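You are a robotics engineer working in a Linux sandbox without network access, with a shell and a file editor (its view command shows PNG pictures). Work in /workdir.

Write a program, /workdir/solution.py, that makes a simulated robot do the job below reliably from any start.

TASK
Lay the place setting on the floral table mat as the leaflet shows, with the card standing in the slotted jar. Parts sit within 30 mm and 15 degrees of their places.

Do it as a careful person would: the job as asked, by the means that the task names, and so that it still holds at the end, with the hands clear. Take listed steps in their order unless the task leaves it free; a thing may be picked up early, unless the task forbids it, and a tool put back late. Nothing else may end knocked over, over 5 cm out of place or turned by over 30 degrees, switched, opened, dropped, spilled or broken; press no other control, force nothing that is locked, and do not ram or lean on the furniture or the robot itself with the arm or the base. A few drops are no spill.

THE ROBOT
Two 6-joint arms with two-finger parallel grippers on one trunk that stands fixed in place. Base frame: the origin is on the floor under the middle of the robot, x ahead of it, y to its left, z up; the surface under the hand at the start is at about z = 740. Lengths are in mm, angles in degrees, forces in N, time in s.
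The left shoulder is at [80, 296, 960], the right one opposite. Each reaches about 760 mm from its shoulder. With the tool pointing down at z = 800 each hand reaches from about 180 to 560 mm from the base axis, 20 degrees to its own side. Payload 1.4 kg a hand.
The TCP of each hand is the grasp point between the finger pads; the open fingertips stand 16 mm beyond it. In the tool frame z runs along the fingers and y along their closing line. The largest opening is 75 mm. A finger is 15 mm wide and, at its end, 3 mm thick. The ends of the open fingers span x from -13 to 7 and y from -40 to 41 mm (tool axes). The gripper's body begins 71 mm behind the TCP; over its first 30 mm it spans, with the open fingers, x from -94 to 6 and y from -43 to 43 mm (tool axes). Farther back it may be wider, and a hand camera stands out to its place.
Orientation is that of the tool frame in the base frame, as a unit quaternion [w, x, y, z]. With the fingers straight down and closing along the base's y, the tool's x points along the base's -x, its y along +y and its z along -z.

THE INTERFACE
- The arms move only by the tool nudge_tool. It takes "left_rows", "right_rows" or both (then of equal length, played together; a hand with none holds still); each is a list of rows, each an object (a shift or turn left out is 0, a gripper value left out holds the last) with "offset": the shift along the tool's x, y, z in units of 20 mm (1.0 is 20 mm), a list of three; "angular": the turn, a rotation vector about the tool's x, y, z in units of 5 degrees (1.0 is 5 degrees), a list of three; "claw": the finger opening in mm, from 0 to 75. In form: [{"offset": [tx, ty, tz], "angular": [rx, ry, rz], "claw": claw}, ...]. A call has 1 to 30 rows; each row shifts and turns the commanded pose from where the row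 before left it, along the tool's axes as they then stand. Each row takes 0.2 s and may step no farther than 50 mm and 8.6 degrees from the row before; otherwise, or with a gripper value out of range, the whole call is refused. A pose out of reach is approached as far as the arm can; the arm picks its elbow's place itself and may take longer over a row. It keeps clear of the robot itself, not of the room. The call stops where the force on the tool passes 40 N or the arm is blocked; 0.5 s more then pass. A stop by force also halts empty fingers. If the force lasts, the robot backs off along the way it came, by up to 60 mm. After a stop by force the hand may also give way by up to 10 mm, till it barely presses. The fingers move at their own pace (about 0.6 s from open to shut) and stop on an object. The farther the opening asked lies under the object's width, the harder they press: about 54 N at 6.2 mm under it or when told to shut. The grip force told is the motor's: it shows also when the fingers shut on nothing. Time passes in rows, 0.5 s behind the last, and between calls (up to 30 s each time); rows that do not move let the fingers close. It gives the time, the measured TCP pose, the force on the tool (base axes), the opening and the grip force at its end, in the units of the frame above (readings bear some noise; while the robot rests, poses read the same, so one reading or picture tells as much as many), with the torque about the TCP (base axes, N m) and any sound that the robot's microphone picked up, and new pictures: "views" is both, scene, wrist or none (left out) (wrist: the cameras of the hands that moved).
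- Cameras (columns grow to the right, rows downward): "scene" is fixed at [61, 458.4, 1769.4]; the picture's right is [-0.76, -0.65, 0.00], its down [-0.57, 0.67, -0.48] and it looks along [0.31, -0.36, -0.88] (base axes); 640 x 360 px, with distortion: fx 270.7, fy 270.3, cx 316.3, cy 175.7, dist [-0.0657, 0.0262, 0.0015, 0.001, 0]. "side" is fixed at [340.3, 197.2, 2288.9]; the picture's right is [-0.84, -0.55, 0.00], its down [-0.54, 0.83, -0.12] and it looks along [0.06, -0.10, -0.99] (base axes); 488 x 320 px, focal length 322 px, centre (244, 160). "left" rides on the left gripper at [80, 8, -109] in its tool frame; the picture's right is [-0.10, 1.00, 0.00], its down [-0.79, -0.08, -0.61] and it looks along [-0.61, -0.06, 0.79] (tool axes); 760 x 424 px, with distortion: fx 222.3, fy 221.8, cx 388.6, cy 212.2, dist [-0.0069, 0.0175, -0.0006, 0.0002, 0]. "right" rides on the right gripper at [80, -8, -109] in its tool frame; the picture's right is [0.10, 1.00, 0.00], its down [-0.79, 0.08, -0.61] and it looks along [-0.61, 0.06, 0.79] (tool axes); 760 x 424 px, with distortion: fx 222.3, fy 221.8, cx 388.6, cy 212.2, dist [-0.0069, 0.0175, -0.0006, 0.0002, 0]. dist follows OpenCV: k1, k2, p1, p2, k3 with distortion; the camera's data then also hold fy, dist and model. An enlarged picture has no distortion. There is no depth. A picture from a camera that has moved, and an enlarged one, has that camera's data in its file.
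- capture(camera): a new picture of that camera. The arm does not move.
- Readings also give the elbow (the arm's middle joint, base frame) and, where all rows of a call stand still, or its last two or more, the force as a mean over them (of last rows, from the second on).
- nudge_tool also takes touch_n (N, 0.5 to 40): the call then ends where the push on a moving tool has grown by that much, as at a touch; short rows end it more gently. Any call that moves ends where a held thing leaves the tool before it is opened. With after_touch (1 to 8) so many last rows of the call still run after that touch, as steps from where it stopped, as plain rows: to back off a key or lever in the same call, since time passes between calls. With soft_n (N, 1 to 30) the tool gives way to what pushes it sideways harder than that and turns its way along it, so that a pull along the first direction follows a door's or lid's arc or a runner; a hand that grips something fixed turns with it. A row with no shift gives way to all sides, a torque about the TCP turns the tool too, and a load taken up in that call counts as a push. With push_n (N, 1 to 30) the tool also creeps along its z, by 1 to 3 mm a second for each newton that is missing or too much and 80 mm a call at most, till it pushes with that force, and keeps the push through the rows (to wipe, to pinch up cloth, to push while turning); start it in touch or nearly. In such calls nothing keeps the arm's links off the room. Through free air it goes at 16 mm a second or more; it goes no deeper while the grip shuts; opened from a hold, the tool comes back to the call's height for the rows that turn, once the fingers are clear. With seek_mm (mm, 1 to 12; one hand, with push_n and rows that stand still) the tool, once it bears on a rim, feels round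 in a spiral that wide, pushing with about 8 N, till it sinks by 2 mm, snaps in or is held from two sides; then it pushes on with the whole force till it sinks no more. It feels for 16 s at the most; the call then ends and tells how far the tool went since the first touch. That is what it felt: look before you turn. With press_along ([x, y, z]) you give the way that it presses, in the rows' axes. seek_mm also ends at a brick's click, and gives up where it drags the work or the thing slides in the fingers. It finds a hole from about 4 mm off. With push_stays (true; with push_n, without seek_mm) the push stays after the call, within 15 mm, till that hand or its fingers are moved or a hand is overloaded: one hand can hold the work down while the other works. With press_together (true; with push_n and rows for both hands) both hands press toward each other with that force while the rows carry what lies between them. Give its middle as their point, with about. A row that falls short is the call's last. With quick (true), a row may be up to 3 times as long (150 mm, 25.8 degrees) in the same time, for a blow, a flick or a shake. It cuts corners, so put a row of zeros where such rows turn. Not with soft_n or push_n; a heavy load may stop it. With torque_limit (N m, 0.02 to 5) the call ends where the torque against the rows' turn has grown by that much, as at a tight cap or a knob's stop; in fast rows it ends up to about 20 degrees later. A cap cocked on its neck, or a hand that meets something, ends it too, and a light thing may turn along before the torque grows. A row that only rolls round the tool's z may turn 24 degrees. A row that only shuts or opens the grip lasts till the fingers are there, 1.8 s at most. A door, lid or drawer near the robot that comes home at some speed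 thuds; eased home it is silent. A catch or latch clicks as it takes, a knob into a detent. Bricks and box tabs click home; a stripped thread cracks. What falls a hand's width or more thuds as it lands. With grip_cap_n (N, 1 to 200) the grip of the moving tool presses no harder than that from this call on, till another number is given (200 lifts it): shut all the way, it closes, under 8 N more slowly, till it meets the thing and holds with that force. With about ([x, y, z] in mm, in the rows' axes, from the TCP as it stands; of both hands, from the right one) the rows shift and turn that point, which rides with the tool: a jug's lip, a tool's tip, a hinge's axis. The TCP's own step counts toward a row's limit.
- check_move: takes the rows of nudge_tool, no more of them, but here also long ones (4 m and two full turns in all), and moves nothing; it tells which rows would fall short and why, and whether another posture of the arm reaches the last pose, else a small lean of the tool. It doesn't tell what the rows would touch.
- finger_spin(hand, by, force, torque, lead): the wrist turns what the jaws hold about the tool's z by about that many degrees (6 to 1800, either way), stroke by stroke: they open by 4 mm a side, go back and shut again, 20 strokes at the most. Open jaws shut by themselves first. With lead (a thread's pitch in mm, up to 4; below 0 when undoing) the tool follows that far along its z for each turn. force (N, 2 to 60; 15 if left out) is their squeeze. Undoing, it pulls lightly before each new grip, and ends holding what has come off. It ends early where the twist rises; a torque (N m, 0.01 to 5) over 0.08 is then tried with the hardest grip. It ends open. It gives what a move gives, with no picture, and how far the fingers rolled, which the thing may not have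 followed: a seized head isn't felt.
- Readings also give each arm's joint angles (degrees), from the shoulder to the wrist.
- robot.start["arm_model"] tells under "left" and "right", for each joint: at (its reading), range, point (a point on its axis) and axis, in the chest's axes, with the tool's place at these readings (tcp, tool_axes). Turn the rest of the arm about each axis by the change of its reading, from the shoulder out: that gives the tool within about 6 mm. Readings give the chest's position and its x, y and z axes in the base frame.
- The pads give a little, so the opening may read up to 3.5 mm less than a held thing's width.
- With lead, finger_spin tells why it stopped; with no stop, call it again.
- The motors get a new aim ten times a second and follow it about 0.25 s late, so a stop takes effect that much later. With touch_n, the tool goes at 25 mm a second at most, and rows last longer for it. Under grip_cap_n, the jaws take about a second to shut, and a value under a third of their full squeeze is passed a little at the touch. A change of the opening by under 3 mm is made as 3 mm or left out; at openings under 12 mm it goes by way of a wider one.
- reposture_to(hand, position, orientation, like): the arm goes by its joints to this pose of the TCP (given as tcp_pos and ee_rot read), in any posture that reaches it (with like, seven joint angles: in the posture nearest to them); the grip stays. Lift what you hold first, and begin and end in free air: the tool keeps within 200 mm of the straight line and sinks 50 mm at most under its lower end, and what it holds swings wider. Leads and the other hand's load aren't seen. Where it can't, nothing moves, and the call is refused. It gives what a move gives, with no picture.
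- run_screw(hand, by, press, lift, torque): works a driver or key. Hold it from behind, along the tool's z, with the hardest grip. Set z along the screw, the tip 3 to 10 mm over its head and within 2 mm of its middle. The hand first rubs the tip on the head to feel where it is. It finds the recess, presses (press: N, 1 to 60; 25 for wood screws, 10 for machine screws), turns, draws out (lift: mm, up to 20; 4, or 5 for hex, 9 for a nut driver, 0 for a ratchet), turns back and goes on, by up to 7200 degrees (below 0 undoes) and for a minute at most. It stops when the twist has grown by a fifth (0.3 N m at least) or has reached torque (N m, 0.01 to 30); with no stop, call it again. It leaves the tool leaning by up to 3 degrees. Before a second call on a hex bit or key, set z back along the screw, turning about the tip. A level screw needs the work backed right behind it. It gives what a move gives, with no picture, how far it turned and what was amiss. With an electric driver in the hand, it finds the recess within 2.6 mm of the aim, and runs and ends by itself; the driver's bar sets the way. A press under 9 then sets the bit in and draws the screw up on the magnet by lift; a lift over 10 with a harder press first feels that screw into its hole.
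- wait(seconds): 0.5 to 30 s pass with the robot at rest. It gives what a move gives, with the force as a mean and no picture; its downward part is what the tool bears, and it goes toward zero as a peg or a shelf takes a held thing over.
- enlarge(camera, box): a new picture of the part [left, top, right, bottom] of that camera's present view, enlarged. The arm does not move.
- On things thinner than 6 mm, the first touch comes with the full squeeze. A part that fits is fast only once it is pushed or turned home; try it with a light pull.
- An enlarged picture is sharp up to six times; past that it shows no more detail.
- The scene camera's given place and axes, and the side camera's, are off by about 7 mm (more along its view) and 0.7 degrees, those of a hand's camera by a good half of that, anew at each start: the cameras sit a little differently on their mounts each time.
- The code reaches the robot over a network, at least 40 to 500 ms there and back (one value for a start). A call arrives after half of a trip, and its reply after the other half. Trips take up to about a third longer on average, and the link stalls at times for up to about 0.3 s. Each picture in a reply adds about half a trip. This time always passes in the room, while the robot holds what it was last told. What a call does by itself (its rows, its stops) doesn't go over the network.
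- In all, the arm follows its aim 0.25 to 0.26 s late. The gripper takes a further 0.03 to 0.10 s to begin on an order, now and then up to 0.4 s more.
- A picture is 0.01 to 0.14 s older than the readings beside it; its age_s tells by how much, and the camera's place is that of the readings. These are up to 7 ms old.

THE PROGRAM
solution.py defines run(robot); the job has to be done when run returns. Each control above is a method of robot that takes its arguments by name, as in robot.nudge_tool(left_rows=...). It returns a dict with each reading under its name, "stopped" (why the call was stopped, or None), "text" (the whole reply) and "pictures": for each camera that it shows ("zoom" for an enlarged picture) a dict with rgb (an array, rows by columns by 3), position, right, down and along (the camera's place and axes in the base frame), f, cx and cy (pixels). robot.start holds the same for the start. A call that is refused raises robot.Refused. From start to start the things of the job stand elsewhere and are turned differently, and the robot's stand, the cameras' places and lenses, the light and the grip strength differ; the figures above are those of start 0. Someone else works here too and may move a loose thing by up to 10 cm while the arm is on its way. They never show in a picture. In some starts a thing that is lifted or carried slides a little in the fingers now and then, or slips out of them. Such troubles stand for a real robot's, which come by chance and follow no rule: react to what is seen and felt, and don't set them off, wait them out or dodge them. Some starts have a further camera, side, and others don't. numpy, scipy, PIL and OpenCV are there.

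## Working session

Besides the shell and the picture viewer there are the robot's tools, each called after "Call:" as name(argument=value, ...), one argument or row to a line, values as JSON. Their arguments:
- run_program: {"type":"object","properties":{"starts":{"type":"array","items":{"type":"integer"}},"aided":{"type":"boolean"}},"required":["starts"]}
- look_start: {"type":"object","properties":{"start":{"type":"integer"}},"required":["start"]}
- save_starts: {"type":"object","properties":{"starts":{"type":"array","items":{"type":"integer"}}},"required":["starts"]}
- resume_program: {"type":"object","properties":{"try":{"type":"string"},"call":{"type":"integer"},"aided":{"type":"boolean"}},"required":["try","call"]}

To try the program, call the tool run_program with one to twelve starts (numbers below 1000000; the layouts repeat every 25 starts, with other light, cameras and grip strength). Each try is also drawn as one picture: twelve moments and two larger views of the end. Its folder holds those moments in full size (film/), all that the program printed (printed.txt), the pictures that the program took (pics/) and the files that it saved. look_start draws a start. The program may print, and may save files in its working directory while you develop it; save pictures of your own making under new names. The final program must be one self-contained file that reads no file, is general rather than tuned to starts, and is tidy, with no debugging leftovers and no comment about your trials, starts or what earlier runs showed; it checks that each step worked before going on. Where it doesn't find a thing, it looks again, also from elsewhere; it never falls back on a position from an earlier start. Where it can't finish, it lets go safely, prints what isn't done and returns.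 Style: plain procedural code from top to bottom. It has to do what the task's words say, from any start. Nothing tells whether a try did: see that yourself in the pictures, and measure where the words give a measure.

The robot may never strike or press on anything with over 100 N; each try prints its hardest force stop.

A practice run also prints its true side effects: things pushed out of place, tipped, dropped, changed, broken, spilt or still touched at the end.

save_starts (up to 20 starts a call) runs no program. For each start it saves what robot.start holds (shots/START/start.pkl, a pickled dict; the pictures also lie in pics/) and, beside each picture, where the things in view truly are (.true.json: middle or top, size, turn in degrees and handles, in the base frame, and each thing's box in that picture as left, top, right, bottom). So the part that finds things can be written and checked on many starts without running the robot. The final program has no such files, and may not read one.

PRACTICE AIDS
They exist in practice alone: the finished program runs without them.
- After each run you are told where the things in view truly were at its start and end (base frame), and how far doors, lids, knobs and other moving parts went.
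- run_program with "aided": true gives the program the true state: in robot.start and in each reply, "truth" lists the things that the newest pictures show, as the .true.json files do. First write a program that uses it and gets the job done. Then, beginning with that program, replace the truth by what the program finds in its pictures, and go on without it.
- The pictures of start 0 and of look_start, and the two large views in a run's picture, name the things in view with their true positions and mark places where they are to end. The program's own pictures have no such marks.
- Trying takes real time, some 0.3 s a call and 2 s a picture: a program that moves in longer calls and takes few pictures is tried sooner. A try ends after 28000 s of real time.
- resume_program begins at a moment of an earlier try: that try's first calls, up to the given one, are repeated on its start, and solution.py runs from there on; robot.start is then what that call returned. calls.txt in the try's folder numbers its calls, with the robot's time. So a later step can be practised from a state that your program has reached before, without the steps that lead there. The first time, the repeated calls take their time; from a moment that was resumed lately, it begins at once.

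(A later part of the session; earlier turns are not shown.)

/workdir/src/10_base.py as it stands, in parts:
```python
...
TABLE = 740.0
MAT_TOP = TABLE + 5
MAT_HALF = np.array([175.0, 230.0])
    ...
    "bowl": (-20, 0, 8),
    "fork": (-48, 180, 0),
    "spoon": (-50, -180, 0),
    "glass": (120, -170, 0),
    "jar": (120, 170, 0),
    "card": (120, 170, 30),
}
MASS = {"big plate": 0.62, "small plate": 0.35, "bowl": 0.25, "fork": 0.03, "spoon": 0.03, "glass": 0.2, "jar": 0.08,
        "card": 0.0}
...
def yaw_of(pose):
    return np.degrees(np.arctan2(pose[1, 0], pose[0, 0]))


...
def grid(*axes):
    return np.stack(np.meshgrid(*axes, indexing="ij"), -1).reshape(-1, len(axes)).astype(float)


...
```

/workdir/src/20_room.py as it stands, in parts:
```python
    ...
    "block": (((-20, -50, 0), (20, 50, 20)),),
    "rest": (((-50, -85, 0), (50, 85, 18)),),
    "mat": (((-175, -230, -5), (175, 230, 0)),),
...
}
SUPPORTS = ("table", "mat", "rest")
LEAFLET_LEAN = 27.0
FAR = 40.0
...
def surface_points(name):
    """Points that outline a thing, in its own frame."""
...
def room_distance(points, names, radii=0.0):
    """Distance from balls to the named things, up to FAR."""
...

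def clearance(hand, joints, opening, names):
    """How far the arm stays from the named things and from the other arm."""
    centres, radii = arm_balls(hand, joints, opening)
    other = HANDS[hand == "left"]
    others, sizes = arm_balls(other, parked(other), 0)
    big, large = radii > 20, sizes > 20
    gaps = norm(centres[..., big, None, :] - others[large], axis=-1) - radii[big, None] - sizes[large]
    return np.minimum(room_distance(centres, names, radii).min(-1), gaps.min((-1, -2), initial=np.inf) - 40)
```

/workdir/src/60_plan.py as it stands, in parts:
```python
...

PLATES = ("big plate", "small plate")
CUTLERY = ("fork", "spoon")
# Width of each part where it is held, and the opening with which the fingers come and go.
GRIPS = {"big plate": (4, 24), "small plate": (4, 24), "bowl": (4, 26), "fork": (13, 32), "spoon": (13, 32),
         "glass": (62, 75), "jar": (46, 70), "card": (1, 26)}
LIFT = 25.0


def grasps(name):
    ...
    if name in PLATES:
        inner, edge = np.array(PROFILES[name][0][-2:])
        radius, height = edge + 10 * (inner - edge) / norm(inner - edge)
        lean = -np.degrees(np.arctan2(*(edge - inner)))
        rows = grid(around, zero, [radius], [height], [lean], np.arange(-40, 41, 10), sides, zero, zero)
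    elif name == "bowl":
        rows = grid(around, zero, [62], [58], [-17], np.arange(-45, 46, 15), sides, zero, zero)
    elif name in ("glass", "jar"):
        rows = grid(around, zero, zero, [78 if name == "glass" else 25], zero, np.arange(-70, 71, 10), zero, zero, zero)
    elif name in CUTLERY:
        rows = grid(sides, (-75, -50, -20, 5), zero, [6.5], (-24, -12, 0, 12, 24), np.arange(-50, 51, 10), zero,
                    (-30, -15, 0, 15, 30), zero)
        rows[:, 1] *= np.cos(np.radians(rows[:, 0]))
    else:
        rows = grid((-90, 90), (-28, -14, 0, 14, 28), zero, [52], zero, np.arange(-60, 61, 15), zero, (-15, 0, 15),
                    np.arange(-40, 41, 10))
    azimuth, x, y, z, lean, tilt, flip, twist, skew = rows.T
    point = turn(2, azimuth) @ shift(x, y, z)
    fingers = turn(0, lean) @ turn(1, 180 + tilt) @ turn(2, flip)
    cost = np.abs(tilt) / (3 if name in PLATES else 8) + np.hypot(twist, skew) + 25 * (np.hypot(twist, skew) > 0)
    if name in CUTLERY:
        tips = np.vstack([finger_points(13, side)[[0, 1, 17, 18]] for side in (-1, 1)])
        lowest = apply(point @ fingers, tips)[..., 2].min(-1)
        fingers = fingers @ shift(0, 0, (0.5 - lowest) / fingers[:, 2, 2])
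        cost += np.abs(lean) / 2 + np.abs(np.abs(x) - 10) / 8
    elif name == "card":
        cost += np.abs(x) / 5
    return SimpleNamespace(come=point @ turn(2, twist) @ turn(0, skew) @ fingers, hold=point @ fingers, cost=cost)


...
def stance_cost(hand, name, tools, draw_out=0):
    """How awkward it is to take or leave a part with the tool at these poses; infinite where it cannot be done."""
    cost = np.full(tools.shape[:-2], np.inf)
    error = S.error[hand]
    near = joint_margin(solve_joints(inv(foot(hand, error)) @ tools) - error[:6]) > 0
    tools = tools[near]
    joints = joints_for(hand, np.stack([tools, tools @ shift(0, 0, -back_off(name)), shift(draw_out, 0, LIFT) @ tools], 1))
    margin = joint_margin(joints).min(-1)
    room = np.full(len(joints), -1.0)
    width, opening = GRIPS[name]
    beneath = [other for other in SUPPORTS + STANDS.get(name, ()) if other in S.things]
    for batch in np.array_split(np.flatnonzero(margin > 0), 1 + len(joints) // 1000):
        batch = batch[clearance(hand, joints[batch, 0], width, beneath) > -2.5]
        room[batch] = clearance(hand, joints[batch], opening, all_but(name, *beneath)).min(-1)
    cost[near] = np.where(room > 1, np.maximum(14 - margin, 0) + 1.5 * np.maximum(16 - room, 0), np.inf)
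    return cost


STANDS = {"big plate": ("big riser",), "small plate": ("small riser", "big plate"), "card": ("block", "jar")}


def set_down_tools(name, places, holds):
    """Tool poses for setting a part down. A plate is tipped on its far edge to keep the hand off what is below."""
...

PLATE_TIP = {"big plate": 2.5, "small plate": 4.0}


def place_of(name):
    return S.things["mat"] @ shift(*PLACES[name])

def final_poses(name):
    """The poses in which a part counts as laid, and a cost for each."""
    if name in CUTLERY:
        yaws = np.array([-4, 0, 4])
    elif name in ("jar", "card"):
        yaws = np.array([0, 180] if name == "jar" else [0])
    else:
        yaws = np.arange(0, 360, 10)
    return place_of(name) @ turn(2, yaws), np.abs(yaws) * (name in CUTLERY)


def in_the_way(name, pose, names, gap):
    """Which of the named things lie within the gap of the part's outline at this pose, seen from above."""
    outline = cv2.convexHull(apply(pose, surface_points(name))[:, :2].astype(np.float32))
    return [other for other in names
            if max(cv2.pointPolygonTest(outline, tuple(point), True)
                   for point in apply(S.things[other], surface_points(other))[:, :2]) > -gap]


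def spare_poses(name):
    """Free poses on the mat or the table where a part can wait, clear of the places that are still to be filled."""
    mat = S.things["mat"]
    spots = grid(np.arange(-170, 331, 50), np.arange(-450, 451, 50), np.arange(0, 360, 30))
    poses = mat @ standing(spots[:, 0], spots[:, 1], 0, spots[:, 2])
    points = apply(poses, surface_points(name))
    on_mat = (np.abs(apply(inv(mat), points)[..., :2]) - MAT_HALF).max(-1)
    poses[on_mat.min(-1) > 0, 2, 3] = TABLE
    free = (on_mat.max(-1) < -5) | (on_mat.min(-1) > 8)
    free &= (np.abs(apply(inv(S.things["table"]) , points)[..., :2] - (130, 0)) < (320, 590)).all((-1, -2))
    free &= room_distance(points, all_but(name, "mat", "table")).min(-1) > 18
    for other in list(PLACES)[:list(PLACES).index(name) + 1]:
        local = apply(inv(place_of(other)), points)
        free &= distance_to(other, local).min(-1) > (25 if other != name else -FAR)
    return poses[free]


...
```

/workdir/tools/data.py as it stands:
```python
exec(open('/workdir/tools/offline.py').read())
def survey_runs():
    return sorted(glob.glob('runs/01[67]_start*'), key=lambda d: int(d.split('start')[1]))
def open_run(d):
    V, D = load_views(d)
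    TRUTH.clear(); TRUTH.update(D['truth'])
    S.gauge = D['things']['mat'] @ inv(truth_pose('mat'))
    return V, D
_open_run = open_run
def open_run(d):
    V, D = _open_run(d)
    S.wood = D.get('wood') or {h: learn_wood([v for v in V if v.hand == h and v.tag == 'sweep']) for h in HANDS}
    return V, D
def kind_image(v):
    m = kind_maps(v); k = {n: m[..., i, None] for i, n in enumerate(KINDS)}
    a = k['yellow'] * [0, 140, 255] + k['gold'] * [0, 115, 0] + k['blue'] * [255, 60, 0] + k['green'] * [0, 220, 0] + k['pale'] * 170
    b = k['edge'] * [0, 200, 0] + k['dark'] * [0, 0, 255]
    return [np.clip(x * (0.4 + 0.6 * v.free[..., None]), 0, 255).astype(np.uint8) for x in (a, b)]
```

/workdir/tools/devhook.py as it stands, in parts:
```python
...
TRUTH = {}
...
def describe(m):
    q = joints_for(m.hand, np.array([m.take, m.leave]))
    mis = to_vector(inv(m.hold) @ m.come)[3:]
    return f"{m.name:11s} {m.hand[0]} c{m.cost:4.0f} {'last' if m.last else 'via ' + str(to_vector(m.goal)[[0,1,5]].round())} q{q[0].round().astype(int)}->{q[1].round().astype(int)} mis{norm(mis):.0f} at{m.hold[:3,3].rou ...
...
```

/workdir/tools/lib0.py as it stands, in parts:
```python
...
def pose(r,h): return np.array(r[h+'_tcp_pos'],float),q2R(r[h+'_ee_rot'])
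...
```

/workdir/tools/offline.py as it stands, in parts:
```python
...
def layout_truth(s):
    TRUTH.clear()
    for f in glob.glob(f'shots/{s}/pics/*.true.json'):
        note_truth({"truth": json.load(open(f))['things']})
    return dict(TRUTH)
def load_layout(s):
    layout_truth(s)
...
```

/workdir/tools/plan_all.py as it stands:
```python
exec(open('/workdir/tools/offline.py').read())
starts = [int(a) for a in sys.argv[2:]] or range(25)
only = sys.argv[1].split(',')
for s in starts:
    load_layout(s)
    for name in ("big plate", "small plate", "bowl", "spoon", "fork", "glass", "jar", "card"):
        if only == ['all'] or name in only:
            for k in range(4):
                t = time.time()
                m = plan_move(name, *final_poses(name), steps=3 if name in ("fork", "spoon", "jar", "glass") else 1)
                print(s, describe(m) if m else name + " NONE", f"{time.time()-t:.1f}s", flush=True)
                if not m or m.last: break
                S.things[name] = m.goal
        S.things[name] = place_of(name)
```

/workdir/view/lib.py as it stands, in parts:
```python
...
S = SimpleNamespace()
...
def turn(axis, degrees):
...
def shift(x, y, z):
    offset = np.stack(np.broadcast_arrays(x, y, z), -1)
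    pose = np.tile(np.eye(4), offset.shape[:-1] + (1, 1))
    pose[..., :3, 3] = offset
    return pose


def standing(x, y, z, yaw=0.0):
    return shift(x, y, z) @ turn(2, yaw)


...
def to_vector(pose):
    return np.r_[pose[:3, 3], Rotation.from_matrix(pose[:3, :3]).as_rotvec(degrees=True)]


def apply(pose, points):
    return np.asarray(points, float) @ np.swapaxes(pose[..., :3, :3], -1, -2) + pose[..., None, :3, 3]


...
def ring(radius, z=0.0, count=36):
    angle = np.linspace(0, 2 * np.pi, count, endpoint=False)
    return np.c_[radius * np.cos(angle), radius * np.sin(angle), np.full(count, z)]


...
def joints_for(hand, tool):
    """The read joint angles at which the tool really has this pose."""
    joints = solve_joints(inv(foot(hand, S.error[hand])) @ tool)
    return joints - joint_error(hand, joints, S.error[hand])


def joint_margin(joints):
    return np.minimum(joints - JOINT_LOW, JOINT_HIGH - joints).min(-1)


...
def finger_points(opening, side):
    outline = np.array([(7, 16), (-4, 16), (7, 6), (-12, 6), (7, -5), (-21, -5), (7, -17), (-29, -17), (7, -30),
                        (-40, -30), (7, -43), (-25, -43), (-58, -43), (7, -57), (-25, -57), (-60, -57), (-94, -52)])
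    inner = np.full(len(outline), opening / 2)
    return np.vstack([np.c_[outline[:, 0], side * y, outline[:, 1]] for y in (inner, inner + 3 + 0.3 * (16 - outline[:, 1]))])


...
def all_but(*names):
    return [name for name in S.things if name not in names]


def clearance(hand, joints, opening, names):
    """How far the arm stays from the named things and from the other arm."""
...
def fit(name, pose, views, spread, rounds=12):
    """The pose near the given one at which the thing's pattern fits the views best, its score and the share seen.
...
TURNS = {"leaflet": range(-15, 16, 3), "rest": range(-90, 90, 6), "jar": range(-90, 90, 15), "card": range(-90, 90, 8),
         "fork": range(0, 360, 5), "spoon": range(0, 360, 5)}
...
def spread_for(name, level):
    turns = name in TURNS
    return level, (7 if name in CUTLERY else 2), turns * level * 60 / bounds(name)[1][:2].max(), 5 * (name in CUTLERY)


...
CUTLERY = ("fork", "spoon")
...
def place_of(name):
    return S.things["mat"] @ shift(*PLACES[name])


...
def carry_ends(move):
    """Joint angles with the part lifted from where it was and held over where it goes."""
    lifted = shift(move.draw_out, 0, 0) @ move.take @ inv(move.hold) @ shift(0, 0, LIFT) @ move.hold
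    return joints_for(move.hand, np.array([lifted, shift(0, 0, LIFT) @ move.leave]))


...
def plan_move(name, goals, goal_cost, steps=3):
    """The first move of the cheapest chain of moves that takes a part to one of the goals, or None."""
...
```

```bash
cd /workdir && cat > /tmp/s3.py <<'E'
exec(open('/workdir/tools/data.py').read())
rng=np.random.default_rng(1)
names=sys.argv[1].split(',')
for d in survey_runs():
    V,D=open_run(d); T=dict(S.things); out=[]
    for n in names:
        views=[v for v in V if v.tag==n]
        p0=T[n]@standing(*rng.normal(0,3,2),rng.normal(0,5)*(n in CUTLERY),rng.normal(0,2))
        f=fit(n,p0,views,spread_for(n,4)); f=fit(n,f.pose,views,np.array(spread_for(n,4))/3)
        e=to_vector(inv(T[n])@f.pose)
        out.append(f"{n[:5]} {f.score:.2f} {f.seen:.1f} [{e[0]:4.1f} {e[1]:4.1f} {e[2]:4.1f}]"+(f" y{e[5]:4.1f}" if n in TURNS else '')+(f" p{e[4]:4.1f} t{TRUTH[n]['tilt']} o{fit(CUTLERY[n=='fork'],f.pose,views,np.array(spread_for(n,4))/3,6).score:.2f}" if n in CUTLERY else ''))
    print(d.split('start')[1].rjust(2),' | '.join(out),flush=True)
E
(python3 /tmp/s3.py fork,spoon > /tmp/o1 &  python3 /tmp/s3.py "jar,card,glass,bowl" > /tmp/o2; wait); cat /tmp/o1 /tmp/o2
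```

```text
 0 fork 0.70 1.0 [-2.3 -1.3 -0.5] y-0.3 p-1.3 t0 o0.11 | spoon 0.82 1.0 [-1.5  1.2  2.3] y 0.9 p-3.1 t0 o0.26
 1 fork 0.87 1.0 [-4.1  0.1  3.5] y-0.1 p 0.5 t0 o0.68 | spoon 0.81 1.0 [-2.4  0.1  2.6] y-0.0 p 2.0 t2 o0.67
 2 fork 0.67 1.0 [-1.1  0.4  1.4] y-0.3 p-0.2 t0 o0.15 | spoon 0.80 1.0 [-2.8 -1.2  7.0] y-0.2 p-2.3 t0 o0.56
 3 fork 0.72 1.0 [-3.0 -0.9  2.5] y-0.0 p-0.4 t0 o0.20 | spoon 0.83 1.0 [-1.8 -2.1  6.3] y-0.5 p-2.2 t0 o0.55
 4 fork 0.72 1.0 [-4.7  1.1  7.2] y-0.3 p 0.0 t0 o0.56 | spoon 0.83 1.0 [-3.8  0.9  6.6] y 0.3 p 2.4 t2 o0.71
 6 fork 0.78 1.0 [-4.8 -2.2  4.8] y 1.3 p 1.4 t0 o0.60 | spoon 0.88 1.0 [-4.6 -4.5  7.9] y 0.1 p-1.1 t4 o0.61
 7 fork 0.79 1.0 [-1.7  0.7  4.2] y-0.1 p 2.3 t2 o0.59 | spoon 0.79 1.0 [-1.5 -0.4  2.0] y-0.4 p-0.2 t0 o0.03
 8 fork 0.70 1.0 [-1.6  1.2  1.4] y-0.2 p 0.2 t0 o0.08 | spoon 0.79 1.0 [-0.9  0.2  6.8] y 0.2 p-1.6 t0 o0.57
 9 fork 0.79 1.0 [-4.2 -1.2 -0.0] y-0.3 p 0.1 t0 o0.11 | spoon 0.82 1.0 [-3.6  0.7  0.7] y-0.4 p-2.1 t0 o0.07
10 fork 0.71 1.0 [-0.8 -0.9  0.8] y 0.3 p-0.1 t0 o0.07 | spoon 0.79 1.0 [-5.0  0.4  2.6] y-1.5 p22.3 t15 o0.62
11 fork 0.73 1.0 [-2.1  1.1  2.1] y-0.5 p-0.8 t0 o0.20 | spoon 0.76 1.0 [-3.2 -2.4  0.8] y-0.2 p-1.8 t6 o-0.02
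12 fork 0.71 1.0 [-2.9  0.3 -0.1] y 0.5 p-0.0 t0 o0.11 | spoon 0.84 1.0 [-1.6  0.1  1.3] y 0.7 p 0.1 t3 o0.00
13 fork 0.84 1.0 [-3.2 -1.0 -1.4] y 1.3 p-2.9 t0 o0.14 | spoon 0.83 1.0 [-1.6 -0.2  4.5] y-0.0 p 0.1 t3 o0.58
22 fork 0.80 1.0 [-0.8 -0.7  1.4] y 0.1 p 1.2 t0 o0.32 | spoon 0.77 1.0 [-0.7 -2.5  6.6] y 0.1 p 1.6 t0 o0.57
 0 jar 0.83 1.0 [-1.2  1.6  0.0] y-1.5 | card 0.67 1.0 [-1.1 -0.2  3.9] y 0.2 | glass 0.67 1.0 [ 2.0 -0.6  1.6] | bowl 0.92 1.0 [ 1.1 -2.2 -1.6]
 1 jar 0.83 1.0 [-1.7 -0.9  2.2] y-0.1 | card 0.73 1.0 [-0.8 -0.1  0.9] y-0.1 | glass 0.69 1.0 [-1.8  1.2  3.2] | bowl 0.85 1.0 [ 0.1  0.3  2.2]
 2 jar 0.86 1.0 [-0.2  0.3  1.1] y 0.6 | card 0.77 1.0 [ 0.9 -0.7  4.8] y 0.4 | glass 0.71 1.0 [ 1.3 -3.2  3.1] | bowl 0.92 1.0 [-0.7 -2.6  1.0]
 3 jar 0.85 1.0 [ 0.1 -1.6  3.5] y-0.1 | card 0.70 1.0 [-0.6  0.9  8.1] y-0.1 | glass 0.69 1.0 [-0.8 -0.1  2.5] | bowl 0.94 1.0 [-0.0 -0.5  1.7]
 4 jar 0.90 1.0 [ 0.1 -1.1  0.5] y 0.9 | card 0.68 1.0 [-3.0  1.2  4.3] y 0.3 | glass 0.74 1.0 [ 2.0 -0.6  3.5] | bowl 0.89 1.0 [-0.6 -0.9  1.1]
 6 jar 0.86 1.0 [-3.5  0.9  4.2] y-0.0 | card 0.62 1.0 [-1.2  4.6  3.9] y 0.1 | glass 0.75 1.0 [-1.8  3.8 -0.0] | bowl 0.86 1.0 [ 2.7  0.5  0.6]
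 7 jar 0.87 1.0 [-0.3  1.2  2.4] y 1.6 | card 0.57 1.0 [-0.5 -0.3  3.6] y 1.3 | glass 0.66 1.0 [-0.7  4.1  5.1] | bowl 0.63 1.0 [-1.4  1.0  1.3]
 8 jar 0.80 1.0 [ 0.9  1.1  3.1] y-0.0 | card 0.67 1.0 [ 3.8 -0.5  2.4] y 0.8 | glass 0.75 1.0 [-3.3  0.6  2.2] | bowl 0.91 1.0 [ 0.6 -3.8 -1.0]
 9 jar 0.83 1.0 [ 0.0  2.5  3.3] y 0.1 | card 0.67 1.0 [ 0.4  1.7  6.3] y 0.5 | glass 0.66 1.0 [-0.2  0.7  1.1] | bowl 0.86 1.0 [ 0.1  0.7 -0.7]
10 jar 0.86 1.0 [-0.2 -1.3 -0.3] y-0.6 | card 0.50 1.0 [-1.3 -1.3  3.5] y 0.5 | glass 0.73 1.0 [-0.4  4.2  2.0] | bowl 0.90 1.0 [-1.9 -1.0  0.7]
11 jar 0.84 1.0 [ 1.1 -0.7  1.3] y 0.3 | card 0.67 1.0 [ 1.5  0.1  6.2] y 0.3 | glass 0.67 1.0 [-0.2  2.9  1.2] | bowl 0.90 1.0 [ 3.6 -1.2  1.0]
12 jar 0.88 1.0 [-0.7 -1.0  2.0] y 0.5 | card 0.58 1.0 [-1.0  0.3  4.4] y-1.4 | glass 0.71 1.0 [-3.3  0.4  7.5] | bowl 0.87 1.0 [ 0.5 -1.8  1.3]
13 jar 0.88 1.0 [-1.3 -0.4  3.0] y 0.4 | card 0.63 1.0 [ 2.6  0.8  1.0] y-0.1 | glass 0.73 1.0 [ 2.9 -0.8  2.9] | bowl 0.81 1.0 [ 1.9  1.2  0.1]
22 jar 0.76 1.0 [-1.4 -0.5 -6.0] y 0.8 | card 0.64 1.0 [ 1.6  1.4 -2.2] y 0.4 | glass 0.71 1.0 [-0.1 -0.6  2.4] | bowl 0.66 1.0 [-1.0 -1.2  0.3]
```

```bash
cd /workdir && cat > /tmp/s4.py <<'E'
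exec(open('/workdir/tools/data.py').read())
names=sys.argv[1].split(',')
for d in survey_runs():
    V,D=open_run(d); T=dict(S.things); out=[]
    for n in names:
        views=[v for v in V if v.tag==n]
        A=np.zeros((3,3)); b=np.zeros(3); es=[]
        c0=np.r_[0,0,{'jar':41,'bowl':67,'glass':100}.get(n,6),1]
        for v in views:
            sp=np.array(spread_for(n,3))*[1,0,1,0]
            f=fit(n,T[n],[v],sp); f=fit(n,f.pose,[v],sp/3)
            p=(f.pose@c0)[:3]; r=p-v.pose[:3,3]; r/=norm(r); M=np.eye(3)-np.outer(r,r); A+=M; b+=M@p
            es.append((p-(T[n]@c0)[:3])[:2])
        e=np.linalg.solve(A,b)-(T[n]@c0)[:3]
        out.append(f"{n[:5]} {es[0]}{es[1]} tri{e}")
    print(d.split('start')[1].rjust(2),' | '.join(out).replace('  ',' ').replace('[ ','['),flush=True)
E
python3 /tmp/s4.py jar,bowl,spoon
```

```text
 0 jar [-1.3 1. ][-1.4 1.7] tri[-1.3 1.2 -0.5] | bowl [-3.1 -0.8][-1.1 -1.4] tri[-1.5 -1. -3.2] | spoon [0.2 0.6][-0.8 -1.2] tri[-1.7 0.1 3.1]
 1 jar [-1.2 -2.4][-2.7 -0.9] tri[-2.2 -1.3 1.3] | bowl [-0.5 -0. ][-0.5 -0.6] tri[-0.5 -0.3 0.6] | spoon [-1.1 -4.4][1. -0.6] tri[-0.5 -2.4 3.3]
 2 jar [-0.4 -0.2][-0.4 0.7] tri[-0.2 0.  1.4] | bowl [-1.6 -2.6][-1. -3.1] tri[-1.5 -2.6 0.7] | spoon [0.2 2.9][1.5 0.5] tri[-0.4 2.3 4. ]
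 3 jar [-1.1 -3.2][0.8 0.2] tri[-0.3 -0.6 5.7] | bowl [0.1 -0.8][-0.  0.1] tri[-0.5 -0.7 1.4] | spoon [2. 4.][-1.1 -1.8] tri[-3.1 2.1 13.2]
 4 jar [-0.1 -0.1][-1.1 -0.2] tri[-0.7 -0.2 0.3] | bowl [-0.8 0.6][-1.2 0.1] tri[-1.  0.4 0.6] | spoon [-2.3 0.3][-3.  4.1] tri[-3.6 0.3 5.5]
 6 jar [-5.6 3.6][-3.1 1.1] tri[-3.2 2.1 4.7] | bowl [-0.4 -2.2][0.9 -3.1] tri[0.2 -2.7 2.2] | spoon [-1.1 5.4][-3.7 7. ] tri[-4.8 3.4 6. ]
 7 jar [0.6 -2.1][0.8 0.2] tri[0.6 -0.8 2.8] | bowl [-1.3 1.2][-8.4 -1.6] tri[-4.9 2.2 11.8] | spoon [1.6 -4.6][0.7 -0.7] tri[2.7 -3.9 -4.2]
 8 jar [0.4 -0.9][3. 1.] tri[1.2 0.9 3.8] | bowl [-3. -2.4][-2.9 -1. ] tri[-2.6 -2. -2.1] | spoon [-0.4 -0.6][3.4 -2.7] tri[-0.3 -0.6 5.5]
 9 jar [-0.5 0.8][1.1 2.5] tri[0.5 2. 2.9] | bowl [-0.5 0.9][-0.6 -1.3] tri[-0.5 -0.2 -1.1] | spoon [0.5 5.4][0.5 -1. ] tri[-0.4 1.9 4. ]
10 jar [-1.4 -1.3][0.6 -0.3] tri[-1. -0.9 1.8] | bowl [-1.8 -1.1][-2.5 -0.4] tri[-2.1 -0.9 1.2] | spoon [-7. -2.2][-3.7 -4.4] tri[-8.3 -3.9 5.9]
11 jar [-0.3 -0.5][1.2 -1.5] tri[1.1 -0.7 2. ] | bowl [-0.1 -3.4][-1.3 -3.6] tri[-0.7 -3.5 0.2] | spoon [2.6 -2.4][2.9 -5.4] tri[2.6 -3.5 1. ]
12 jar [-0.3 -2.3][-1.3 1.3] tri[-0.8 0.  4.4] | bowl [0. -1.7][-0.4 -2. ] tri[-0.1 -1.9 -0.6] | spoon [0.1 -1.7][-1.1 -1. ] tri[-0.4 -1.5 -0.5]
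13 jar [-1.2 -1.7][-0.9 0.5] tri[-1.1 -0.9 3.1] | bowl [-2.2 -0.5][-2.2 -0.1] tri[-2.2 -0.4 -0.5] | spoon [1.1 0.9][-0.7 -2.5] tri[0. -0.4 4.7]
22 jar [-3.2 -0.2][1.5 -3. ] tri[-0.9 0.1 -8.1] | bowl [-1.2 1. ][3.9 2. ] tri[1.8 1.2 -3.3] | spoon [1.5 3.2][-2.3 1.4] tri[-0.4 2.5 -0.3]
```

```bash
cd /workdir && python3 - <<'E'
p='tools/offline.py'; s=open(p).read()
s=s.replace('''    return dict(TRUTH)
def load_layout''','''    for f in glob.glob(f'runs/*_start{s}/views.pkl'):
        for n, t in pickle.load(open(f, 'rb'))['truth'].items(): TRUTH.setdefault(n, t) if n in ('leaflet', 'rest') else None
    return dict(TRUTH)
def load_layout''')
open(p,'w').write(s)
E
cat > /tmp/d3.py <<'E'
exec(open('/workdir/tools/offline.py').read())
rng=np.random.default_rng(0)
for s,name in ((1,'fork'),(22,'fork')):
    load_layout(s); print(s,'leaflet',to_vector(S.things['leaflet']))
    for n in ("big plate","small plate","bowl","spoon"): S.things[n]=place_of(n)
    N=400000
    x=rng.uniform(-92,5,N); lean=rng.uniform(-30,30,N); tilt=rng.uniform(-65,10,N); tw=rng.uniform(-50,50,N)
    point=shift(x,0,6.5); fingers=turn(0,lean)@turn(1,180+tilt)
    tips = np.vstack([finger_points(13, side)[[0, 1, 17, 18]] for side in (-1, 1)])
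    lowest = apply(point @ fingers, tips)[..., 2].min(-1)
    T=point@turn(2,tw)@fingers@shift(0,0,(0.5-lowest)/fingers[:,2,2])
    W=S.things[name]@T; hand='left'
    q=joints_for(hand,W); m=joint_margin(q); ok=np.flatnonzero(m>0)
    ok=ok[clearance(hand,q[ok],13,['table'])>-2.5]; print(' table ok',len(ok))
    C={n:clearance(hand,q[ok],28,[n]) for n in all_but(name,'table','mat')}
    print({n:int((c>2).sum()) for n,c in C.items() if (c<2).any()})
    def best(c,tag):
        sc=np.minimum(c,8)*2+np.minimum(m[ok],4)-np.abs(tw[ok])/8-np.abs(lean[ok])/8; i=sc.argmax(); j=ok[i]
        print('   ',tag,(c>2).sum(),'x',x[j].round(),'lean',lean[j].round(),'tilt',tilt[j].round(),'tw',tw[j].round(),'clear',c[i].round(1),'q',q[j].round())
    for drop in ((),('card',),('jar',),('card','jar'),('card','block'),('card','block','jar')):
        best(np.min([c for n,c in C.items() if n not in drop],0),drop)
    rest=np.min([c for n,c in C.items() if n not in ('card','block','jar')],0); c0,b0=S.things['card'],S.things['block']
    for d in ring(40,0,8):
        S.things['card'],S.things['block']=shift(*d)@c0,shift(*d)@b0
        best(np.minimum(rest,clearance(hand,q[ok],28,['card','block'])),d[:2].round())
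E
python3 /tmp/d3.py; python3 tools/plan_all.py card | cut -c1-130
```

```text
1 leaflet [ 661.5 -144.7  740.5    0.     0.     1. ]
 table ok 13417
{'jar': 12123, 'card': 34, 'block': 566, 'leaflet': 13117}
    () 0 x -53.0 lean 8.0 tilt -53.0 tw -27.0 clear 1.3 q [-17.  85.  30.  16. -23.  -9.]
    ('card',) 273 x -36.0 lean 0.0 tilt -53.0 tw -36.0 clear 6.8 q [-12.  84.  33.  10.  -7.  -5.]
    ('jar',) 0 x -53.0 lean 8.0 tilt -53.0 tw -27.0 clear 1.3 q [-17.  85.  30.  16. -23.  -9.]
    ('card', 'jar') 564 x -34.0 lean 4.0 tilt -53.0 tw -39.0 clear 8.9 q [-12.  85.  31.  12.  -7.  -0.]
    ('card', 'block') 11826 x -92.0 lean -7.0 tilt -54.0 tw -0.0 clear 15.9 q [-21.  81.  37.  20. -37. -43.]
    ('card', 'block', 'jar') 13117 x -92.0 lean -7.0 tilt -54.0 tw -0.0 clear 15.9 q [-21.  81.  37.  20. -37. -43.]
    [40.  0.] 0 x -92.0 lean -27.0 tilt -54.0 tw 3.0 clear -1.0 q [-19.  69.  69. -10. -31. -54.]
    [28. 28.] 238 x -91.0 lean -20.0 tilt -54.0 tw 16.0 clear 8.0 q [-22.  81.  36.  24. -44. -66.]
    [ 0. 40.] 2435 x -92.0 lean -7.0 tilt -54.0 tw -0.0 clear 8.2 q [-21.  81.  37.  20. -37. -43.]
    [-28.  28.] 2592 x -83.0 lean 2.0 tilt -53.0 tw -11.0 clear 8.1 q [-20.  82.  34.  19. -33. -27.]
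    [-40.   0.] 1936 x -36.0 lean 0.0 tilt -53.0 tw -36.0 clear 8.0 q [-12.  84.  33.  10.  -7.  -5.]
    [-28. -28.] 614 x -15.0 lean -18.0 tilt -54.0 tw -23.0 clear 8.1 q [ -9.  84.  34.   5.  -5. -26.]
    [ -0. -40.] 106 x 2.0 lean -28.0 tilt -54.0 tw -21.0 clear 9.4 q [ -6.  87.  32.   2.   0. -33.]
    [ 28. -28.] 1 x 2.0 lean -27.0 tilt -54.0 tw -14.0 clear 2.5 q [ -8.  86.  32.   3.  -8. -37.]
22 leaflet [654.6 -28.9 740.5   0.    0.   -3. ]
 table ok 30795
{'jar': 22328, 'card': 546, 'rest': 21600, 'block': 5900, 'leaflet': 30456}
    () 300 x -9.0 lean 29.0 tilt -49.0 tw -41.0 clear 6.7 q [ -3.  86.  31.   9. -11.  28.]
    ('card',) 2101 x -12.0 lean -9.0 tilt -53.0 tw -21.0 clear 8.5 q [  3.  85.  31.  10.   1. -10.]
    ('jar',) 304 x -9.0 lean 29.0 tilt -49.0 tw -41.0 clear 6.7 q [ -3.  86.  31.   9. -11.  28.]
    ('card', 'jar') 2693 x -42.0 lean 15.0 tilt -53.0 tw -11.0 clear 8.6 q [ -7.  84.  31.  15. -28.  -4.]
    ('card', 'block') 13158 x -18.0 lean -8.0 tilt -53.0 tw -4.0 clear 8.1 q [ -1.  85.  31.  12. -16. -22.]
    ('card', 'block', 'jar') 21261 x -48.0 lean 0.0 tilt -52.0 tw 0.0 clear 40.0 q [ -5.  83.  33.  18. -26. -23.]
    [40.  0.] 0 x -9.0 lean 21.0 tilt -53.0 tw -33.0 clear -0.5 q [ -2.  85.  33.   7. -11.  18.]
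    [28. 28.] 3 x -41.0 lean 3.0 tilt -52.0 tw -10.0 clear 1.3 q [ -4.  81.  38.  12. -20. -13.]
    [ 0. 40.] 9315 x -70.0 lean 0.0 tilt -51.0 tw -0.0 clear 8.3 q [ -7.  75.  48.  11. -27. -24.]
    [-28.  28.] 12272 x -48.0 lean 0.0 tilt -52.0 tw 0.0 clear 15.8 q [ -5.  83.  33.  18. -26. -23.]
    [-40.   0.] 8880 x -48.0 lean 0.0 tilt -52.0 tw 0.0 clear 10.9 q [ -5.  83.  33.  18. -26. -23.]
    [-28. -28.] 2139 x -32.0 lean -29.0 tilt -40.0 tw -4.0 clear 8.9 q [  5.  82.  34.  16.   8. -34.]
    [ -0. -40.] 428 x -6.0 lean -30.0 tilt -48.0 tw -6.0 clear 9.2 q [  5.  84.  34.   7.   5. -34.]
    [ 28. -28.] 8 x 3.0 lean -28.0 tilt -53.0 tw -13.0 clear 3.1 q [  6.  86.  32.   4.   9. -28.]
0 card        l c  17 last q[  4  71  40  70  15 -88]->[ -12   44   84   49   15 -103] mis0 at[ 0.  0. 52.] 1.5s
1 card        l c  64 last q[-7 70 44 35 30 89]->[-16  55  60  56  29  72] mis33 at[ 0.  0. 52.] 0.5s
2 card        l c   8 last q[-5 65 47 68  0 92]->[-22  49  71  61   0  68] mis0 at[ 0.  0. 52.] 1.5s
3 card        l c   7 last q[ 4 65 53 34 37 49]->[-11  53  68  48  44  74] mis0 at[ 0.  0. 52.] 0.9s
4 card        l c   3 last q[-9 57 62 61 15 87]->[-28  52  63  57  14  61] mis0 at[ 0.  0. 52.] 1.6s
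5 card        l c   7 last q[-1 65 51 48 43 68]->[-12  42  88  38  44  73] mis0 at[ 0.  0. 52.] 1.2s
6 card        l c  52 last q[  8  70  40  50   1 -87]->[ -5  42  84  55   0 -95] mis20 at[ 0.  0. 52.] 1.0s
7 card        l c  37 last q[ -9  61  56  53   2 101]->[-22  49  71  61   0  68] mis10 at[ 0.  0. 52.] 1.2s
8 card        l c  52 last q[  3  65  50  46   5 -77]->[ -11   43   82   56    0 -101] mis25 at[ 0.  0. 52.] 0.8s
9 card        l c  38 last q[-5 61 55 52 14 81]->[-23  47  73  54  14  66] mis10 at[ 0.  0. 52.] 1.3s
10 card        l c  12 last q[  2  57  62  53 -12 -54]->[ -17   46   74   64  -14 -108] mis0 at[ 0.  0. 52.] 1.1s
11 card        l c  18 last q[-10  70  42  65 -14 106]->[-27  57  60  70 -13  62] mis0 at[ 0.  0. 52.] 1.1s
12 card        l c  17 last q[ -8  68  44  64 -15 104]->[-27  57  60  70 -13  62] mis0 at[ 0.  0. 52.] 1.0s
13 card        l c  38 last q[-11  66  46  56  13  79]->[-28  52  63  57  14  61] mis10 at[ 0.  0. 52.] 1.2s
14 card        l c  27 last q[ -7  69  44  63 -14 107]->[-24  54  65  67 -13  65] mis0 at[  0. -28.  52.] 1.0s
15 card        l c  40 last q[ 11  68  43  60   0 -87]->[ -5  42  84  55   0 -95] mis10 at[ 0.  0. 52.] 1.3s
16 card        l c  41 last q[-1 66 47 56 30 86]->[-18  43  82  45  29  70] mis10 at[ 0.  0. 52.] 1.2s
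17 card        l c  68 last q[  0  70  51  20   8 -80]->[ -11   43   82   56    0 -101] mis40 at[ 0.  0. 52.] 0.5s
18 card        l c  16 last q[-9 68 40 71 15 85]->[-28  52  63  57  14  61] mis0 at[ 0.  0. 52.] 1.2s
19 card        l c  52 last q[   2   66   49   46   -3 -100]->[ -11   43   82   56    0 -101] mis25 at[ 0.  0. 52.] 1.0s
20 card        l c  51 last q[  9  63  54  39  -5 -66]->[ -11   43   80   60  -15 -101] mis20 at[ 0.  0. 52.] 0.8s
21 card        l c  47 last q[ 10  63  55  43   5 -77]->[ -5  42  84  55   0 -95] mis20 at[ 0.  0. 52.] 1.1s
22 card        l c  71 last q[  8  72  41  40  12 -68]->[ -16   59   52   69    0 -106] mis33 at[ 0.  0. 52.] 0.6s
23 card        l c  75 last q[-5 76 39 27 33 93]->[-21  59  52  57  28  66] mis40 at[ 0.  0. 52.] 1.0s
24 card        l c  50 last q[ 2 72 49 15 46 36]->[-7 54 73 41 60 76] mis15 at[ 0.  0. 52.] 0.8s
```

```bash
cd /workdir && python3 - <<'E'
p='src/20_room.py'; s=open(p).read()
s=s.replace('''"rest": (((-50, -85, 0), (50, 85, 18)),),''','''"rest": (((-50, -85, 0), (50, 85, 8)), ((-50, -85, 0), (50, -60, 18)), ((-50, 60, 0), (50, 85, 18))),''')
s=s.replace('''SUPPORTS = ("table", "mat", "rest")
''','''SUPPORTS = ("table", "mat")
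# What a part may stand on or in, and how far above that thing's underside.
STANDS = {"big plate": {"big riser": 30}, "small plate": {"small riser": 30, "big plate": 4}, "bowl": {"small plate": 4},
          "card": {"block": 7, "jar": 30}}
''')
s=s.replace('''def clearance(hand''','''def ground(point):
    """The height of the mat or the table under a point."""
    return MAT_TOP if (np.abs(apply(inv(S.things["mat"]), [point])[0, :2]) < MAT_HALF).all() else TABLE


def clearance(hand''')
open(p,'w').write(s)

p='src/10_base.py'; s=open(p).read()
s=s.replace('''    "fork": (-48, 180, 0),
    "spoon": (-50, -180, 0),
''','''    "spoon": (-50, -180, 0),
    "fork": (-48, 180, 0),
''').replace('''MASS = {''','''PLATES = ("big plate", "small plate")
CUTLERY = ("spoon", "fork")
MASS = {''')
open(p,'w').write(s)

p='src/60_plan.py'; s=open(p).read()
s=s.replace('''PLATES = ("big plate", "small plate")
CUTLERY = ("fork", "spoon")
''','')
s=s.replace('''LIFT = 25.0
''','''PLATE_TIP = {"big plate": 2.5, "small plate": 4.0}
LIFT = 25.0
''').replace('''PLATE_TIP = {"big plate": 2.5, "small plate": 4.0}


''','').replace('''STANDS = {"big plate": ("big riser",), "small plate": ("small riser", "big plate"), "card": ("block", "jar")}


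''','')
s=s.replace('''rows = grid(around, zero, zero, [78 if name == "glass" else 25], zero,''','''rows = grid(around, zero, zero, [78] if name == "glass" else (25, 32), zero,''')
s=s.replace("(-75, -50, -20, 5), zero, [6.5], (-24, -12, 0, 12, 24), np.arange(-50, 51, 10), zero,","(-82, -58, -34, -10), zero, [6.5], (-24, -12, 0, 12, 24), np.arange(-52.5, 53, 10.5), zero,")
s=s.replace('''    elif name == "card":
        cost += np.abs(x) / 5
''','''    elif name == "jar":
        cost += z - 25
    elif name == "card":
        cost += np.abs(x) / 5
''')
s=s.replace("[other for other in SUPPORTS + STANDS.get(name, ()) if other in S.things]","[other for other in (*SUPPORTS, *STANDS.get(name, ())) if other in S.things]")
a=s.index("def final_poses"); b=s.index("def in_the_way")
s=s[:a]+'''def final_poses(name):
    """The poses in which to lay a part, and a cost for each."""
    place = place_of(name)
    if name == "card":
        jar = S.things["jar"]
        return (jar @ standing(0, 0, STANDS["card"]["jar"], 180 * (abs(yaw_of(jar)) > 90)))[None], np.zeros(1)
    if name == "small plate":
        place = shift(*np.clip((S.things["big plate"] - place)[:2, 3], -10, 10), 0) @ place
    yaws = np.array((-4, 0, 4) if name in CUTLERY else (0, 180) if name == "jar" else range(0, 360, 10))
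    offsets = np.vstack([np.zeros(3), ring(5 if name == "small plate" else 12, 0, 4)])
    poses = place @ shift(*offsets.T)[:, None] @ turn(2, yaws)
    cost = norm(offsets, axis=1)[:, None] + np.abs(yaws) * (name in CUTLERY)
    return poses.reshape(-1, 4, 4), cost.ravel()


'''+s[b:]
s=s.replace('''    free &= room_distance(points, all_but(name, "mat", "table")).min(-1) > 18
''','''    free &= room_distance(points, all_but(name, *SUPPORTS)).min(-1) > 18
    free &= norm(points - apply(S.things[name], surface_points(name)), axis=-1).max(-1) > 45
''').replace('inv(S.things["table"]) , points','inv(S.things["table"]), points')
open(p,'w').write(s)

p='tools/plan_all.py'; s=open(p).read()
s=s.replace('steps=3 if name in ("fork", "spoon", "jar", "glass") else 1','steps=max(3 - k, 1) if name in ("fork", "spoon", "jar", "glass") else 1')
open(p,'w').write(s)
E
(timeout 560 python3 tools/plan_all.py "big plate,small plate,bowl,spoon,fork,glass,jar" 0 2 3 4 5 6 7 8 9 10 11 12 > /tmp/o1 & timeout 560 python3 tools/plan_all.py "big plate,small plate,bowl,spoon,fork,glass,jar" 13 14 15 16 17 18 19 20 21 22 23 24 1 > /tmp/o2; wait); cat /tmp/o1 /tmp/o2 | awk '{c=$0; sub(/.* c */,"",c); if (/NONE|via/ || c+0>24) print}' | cut -c1-140
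```

```text
0 big plate NONE 7.8s
0 spoon       l c  53 via [396. 150.   0.] q[  0  75  41  34  -7 -63]->[-14  27 134  -8  17 -23] mis0 at[-16.   6.  20.] 15.6s
2 big plate   r c  27 last q[ 51  74  66 -15 -58  63]->[  5  56 105  34 -68 -11] mis0 at[  21. -122.   15.] 1.1s
2 spoon       l c  53 via [396. 400. -90.] q[ 23  74  43  40   7 -73]->[ 30  29 133  -3  12 -62] mis0 at[-10.  -6.  19.] 12.1s
3 spoon       l c  53 via [446. 300. 120.] q[ 17  68  54  26 -12 -40]->[ 9 44 99 36 34 65] mis0 at[-2. -3. 19.] 10.1s
4 big plate   r c  30 last q[ 47  72  73 -27 -51  61]->[-17  45 135 -11 -69   5] mis0 at[107. -62.  15.] 1.4s
4 small plate NONE 7.7s
4 spoon       l c  39 via [396. 100.   0.] q[  7  68  53  25  -7 -10]->[-39  27 131  -3 -19 -35] mis0 at[-41.   0.  18.] 9.8s
5 spoon       l c  48 via [296. 150. 180.] q[  9  70  50  36   7 -73]->[-15  29 130  15  24 -16] mis0 at[-10.  -6.  19.] 9.7s
6 spoon       l c 125 via [396. 500. -60.] q[ 29  82  31  26 -19 -57]->[ 29  33 130  -6 -43 -91] mis15 at[-69.  -6.  20.] 56.2s
6 fork        l c  27 last q[18 69 45 54  0 92]->[-20  30 123  32 -11 -21] mis0 at[-10.  -2.  18.] 1.8s
7 spoon       l c  49 via [446. 450.  90.] q[  5  75  40  40  -6 -80]->[ 26  33 124  -3   0 -66] mis0 at[-13.   6.  20.] 19.3s
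8 spoon       l c  51 via [446. 450.  90.] q[ 12  72  48  31 -32 -43]->[  8  43 105  26 -42 -80] mis0 at[-20.   0.  17.] 14.9s
8 fork        l c  34 via [446. 400. -90.] q[ 23  61  59  47 -17 -52]->[ 13  41 101  33 -21 -76] mis0 at[-6.  0. 18.] 12.5s
9 big plate   r c  34 last q[ 49  74  67 -22 -50  67]->[ -6  46 131  -7 -68  11] mis0 at[  -0. -124.   15.] 1.1s
9 spoon       l c  42 via [346. 150.   0.] q[  8  66  54  60 -11  97]->[-23  44 100  46   5 -23] mis0 at[-8.  0. 17.] 10.5s
9 fork        l c  31 last q[ 10  65  61  30   5 102]->[-42  42 104  51 -17 -45] mis0 at[-34.  -6.  19.] 1.5s
10 spoon       l c 112 via [446. 450.  60.] q[ 23  59  76   5 -22 -34]->[ 15  35 118   4 -22 -41] mis30 at[-17.   0.  18.] 34.2s
11 big plate   r c  27 last q[ 50  75  63  -7 -62  56]->[  5  56 105  34 -68 -11] mis0 at[  42. -116.   15.] 4.0s
13 spoon       l c  33 via [296. 100.   0.] q[  7  57  69  54  -3 -66]->[-37  33 117  30   1 -37] mis0 at[-10.   0.  16.] 29.8s
14 spoon       l c  38 via [396. 500. -60.] q[ 24  64  54  49 -28 -64]->[ 24  44  99  42 -32 -97] mis0 at[-3.  0. 18.] 14.9s
14 fork        l c  84 last q[  20   77   39   38    4 -104]->[  0  31 130  31  24   4] mis30 at[-55.   6.  19.] 50.4s
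15 spoon       l c  27 last q[-5 67 51 62  0 -5]->[-65  59  67  54   1 111] mis0 at[-10.   0.  16.] 1.0s
15 fork        l c  34 via [446. 400. -90.] q[23 68 57 16  7  9]->[  3  43 104  30 -42 -86] mis0 at[-0.  0. 17.] 8.9s
16 spoon       l c  64 via [396. 400. -90.] q[  6  79  34  44  -1 -93]->[ 34  30 130   0  13 -58] mis0 at[-34.  -6.  19.] 11.0s
17 spoon       l c  42 via [396. 450. -60.] q[ 10  68  49  61 -11 101]->[ 14  43 104  37 -11  74] mis0 at[-8.  0. 17.] 15.4s
18 spoon       l c  44 via [446.  50. 150.] q[ 12  59  64  43  -7 -75]->[-28  56  73  41  13  -1] mis0 at[-8. -3. 19.] 11.0s
18 jar         l c  32 last q[ 5 82 31 18 13 11]->[-25  38 119 -27  12   9] mis0 at[ 0.  0. 32.] 0.6s
19 spoon       l c  36 via [396. 400. -30.] q[12 69 52 25  8 12]->[ 26  27 131   3  25  51] mis0 at[-17.   0.  18.] 14.1s
19 fork        l c  36 last q[ 32  55  81  28  18 -43]->[ -9  28 130  18  24 -10] mis0 at[-10.   6.  19.] 11.2s
20 spoon       l c 113 via [446. 450.  90.] q[ 20  74  44  34 -35 -22]->[ 11  51  85  49 -34 -77] mis30 at[-18.  -3.  19.] 37.1s
20 fork        l c  22 via [446. 400. -90.] q[ -8  52  82  47   0 -35]->[ 22  47  93  41   0 -68] mis0 at[-10.   0.  16.] 15.1s
21 fork        l c  36 via [446. 500.  90.] q[16 69 53 25 -5 -6]->[ 13  42 103  28 -31 -75] mis0 at[-65.   0.  18.] 8.6s
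21 jar         l c  29 last q[-20  60  67  24  -9 -17]->[-5 44 95 33 29 73] mis0 at[ 0.  0. 25.] 0.3s
22 spoon       l c  39 via [346. 150.   0.] q[  1  66  53  60 -11  95]->[-23  44 100  46   5 -23] mis0 at[-8.  0. 17.] 11.6s
```

```bash
cd /workdir && cat > /tmp/d4.py <<'E'
exec(open('/workdir/tools/offline.py').read())
_cc=can_carry
def can_carry(m):
    r=_cc(m)
    pose=S.things.pop(m.name); S.load = SimpleNamespace(hand=m.hand, name=m.name, pose=inv(m.hold))
    a,b=carry_ends(m); q=np.linspace(a,b,12)
    C={n:clearance(m.hand,q,4,[n]) for n in S.things}
    if cnt[0]<3: print(describe(m),r,'\n',{n:c.round().astype(int).tolist() for n,c in C.items() if c.min()<10})
    cnt[0]+=1
    S.load=None; S.things[m.name]=pose
    return r
for s,n in ((0,'big plate'),(4,'small plate')):
    load_layout(s); cnt=[0]
    if n=='small plate': S.things['big plate']=place_of('big plate')
    print(plan_move(n,*final_poses(n),1) is not None,cnt)
E
python3 /tmp/d4.py
```

```text
big plate   r c  23 last q[ 52  78  59 -19 -48  69]->[ -2  61  93  54 -66 -30] mis0 at[  42. -116.   15.] False 
 {'fork': [40, 29, 5, 16, 40, 40, 40, 40, 40, 40, 40, 40], 'jar': [40, 40, 6, -17, 3, 18, 39, 40, 40, 40, 40, 40], 'big riser': [32, -9, -6, 18, 40, 40, 40, 40, 40, 40, 40, 40], 'mat': [40, 30, 19, -2, -2, -2, -2, -2, -2, -2, 0, 25], 'rest': [40, 34, 6, 2, 29, 40, 40, 40, 40, 40, 40, 40], 'table': [40, 21, -7, -20, -20, -20, -19, -19, -20, -16, 5, 30]}
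big plate   r c  23 last q[ 55  70  79 -36 -36  76]->[ -2  61  93  54 -66 -30] mis0 at[  21. -122.   15.] False 
 {'fork': [40, 26, 9, 36, 40, 40, 40, 40, 40, 40, 40, 40], 'jar': [40, 40, 6, -3, 23, 40, 40, 40, 40, 40, 40, 40], 'big riser': [32, -13, 15, 40, 40, 40, 40, 40, 40, 40, 40, 40], 'mat': [40, 27, 13, -2, -3, -4, -4, -2, -1, -2, -2, 25], 'rest': [40, 29, -2, 23, 40, 40, 40, 40, 40, 40, 40, 40], 'table': [40, 10, -19, -18, -20, -20, -18, -20, -19, -20, -2, 30]}
big plate   r c  30 last q[ 52  78  59 -19 -48  69]->[  0  60  95  50 -67 -26] mis0 at[  42. -116.   15.] False 
 {'fork': [40, 31, 7, 13, 36, 40, 40, 40, 40, 40, 40, 40], 'jar': [40, 40, 10, -16, -3, 11, 30, 40, 40, 40, 40, 40], 'big riser': [32, -7, -9, 12, 33, 40, 40, 40, 40, 40, 40, 40], 'mat': [40, 31, 21, -1, -2, -2, -2, -2, -2, -2, 2, 25], 'rest': [40, 36, 9, 1, 23, 40, 40, 40, 40, 40, 40, 40], 'table': [40, 23, -3, -20, -20, -20, -20, -20, -20, -13, 7, 30]}
False [12]
small plate r c   5 last q[-89  53 109  64 -53 -51]->[ -8  41 131   6 -62   3] mis0 at[-72. -60.  14.] False 
 {'big plate': [40, 40, 40, 40, 25, 15, 4, 4, 5, 8, 21, 25], 'bowl': [40, 19, 8, 3, 7, 21, 40, 40, 34, 27, 34, 40], 'trunk': [14, 16, 7, -5, -19, -4, 12, 26, 36, 40, 40, 40]}
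small plate r c   9 last q[-88  53 106  64 -55 -53]->[ -8  42 129   5 -62   1] mis0 at[-60. -72.  14.] False 
 {'big plate': [40, 40, 40, 40, 25, 14, 3, 4, 6, 9, 21, 25], 'bowl': [40, 20, 8, 3, 8, 22, 39, 26, 27, 25, 33, 40], 'trunk': [14, 28, 19, 7, -8, 7, 24, 37, 40, 40, 40, 40]}
small plate r c  10 last q[-89  53 109  64 -53 -51]->[ -9  42 130   8 -62   1] mis0 at[-72. -60.  14.] False 
 {'big plate': [40, 40, 40, 40, 27, 16, 5, 6, 6, 9, 20, 25], 'bowl': [40, 20, 8, 3, 7, 21, 40, 40, 35, 26, 31, 40], 'trunk': [14, 16, 8, -4, -18, -5, 11, 24, 34, 40, 40, 40]}
False [12]
```

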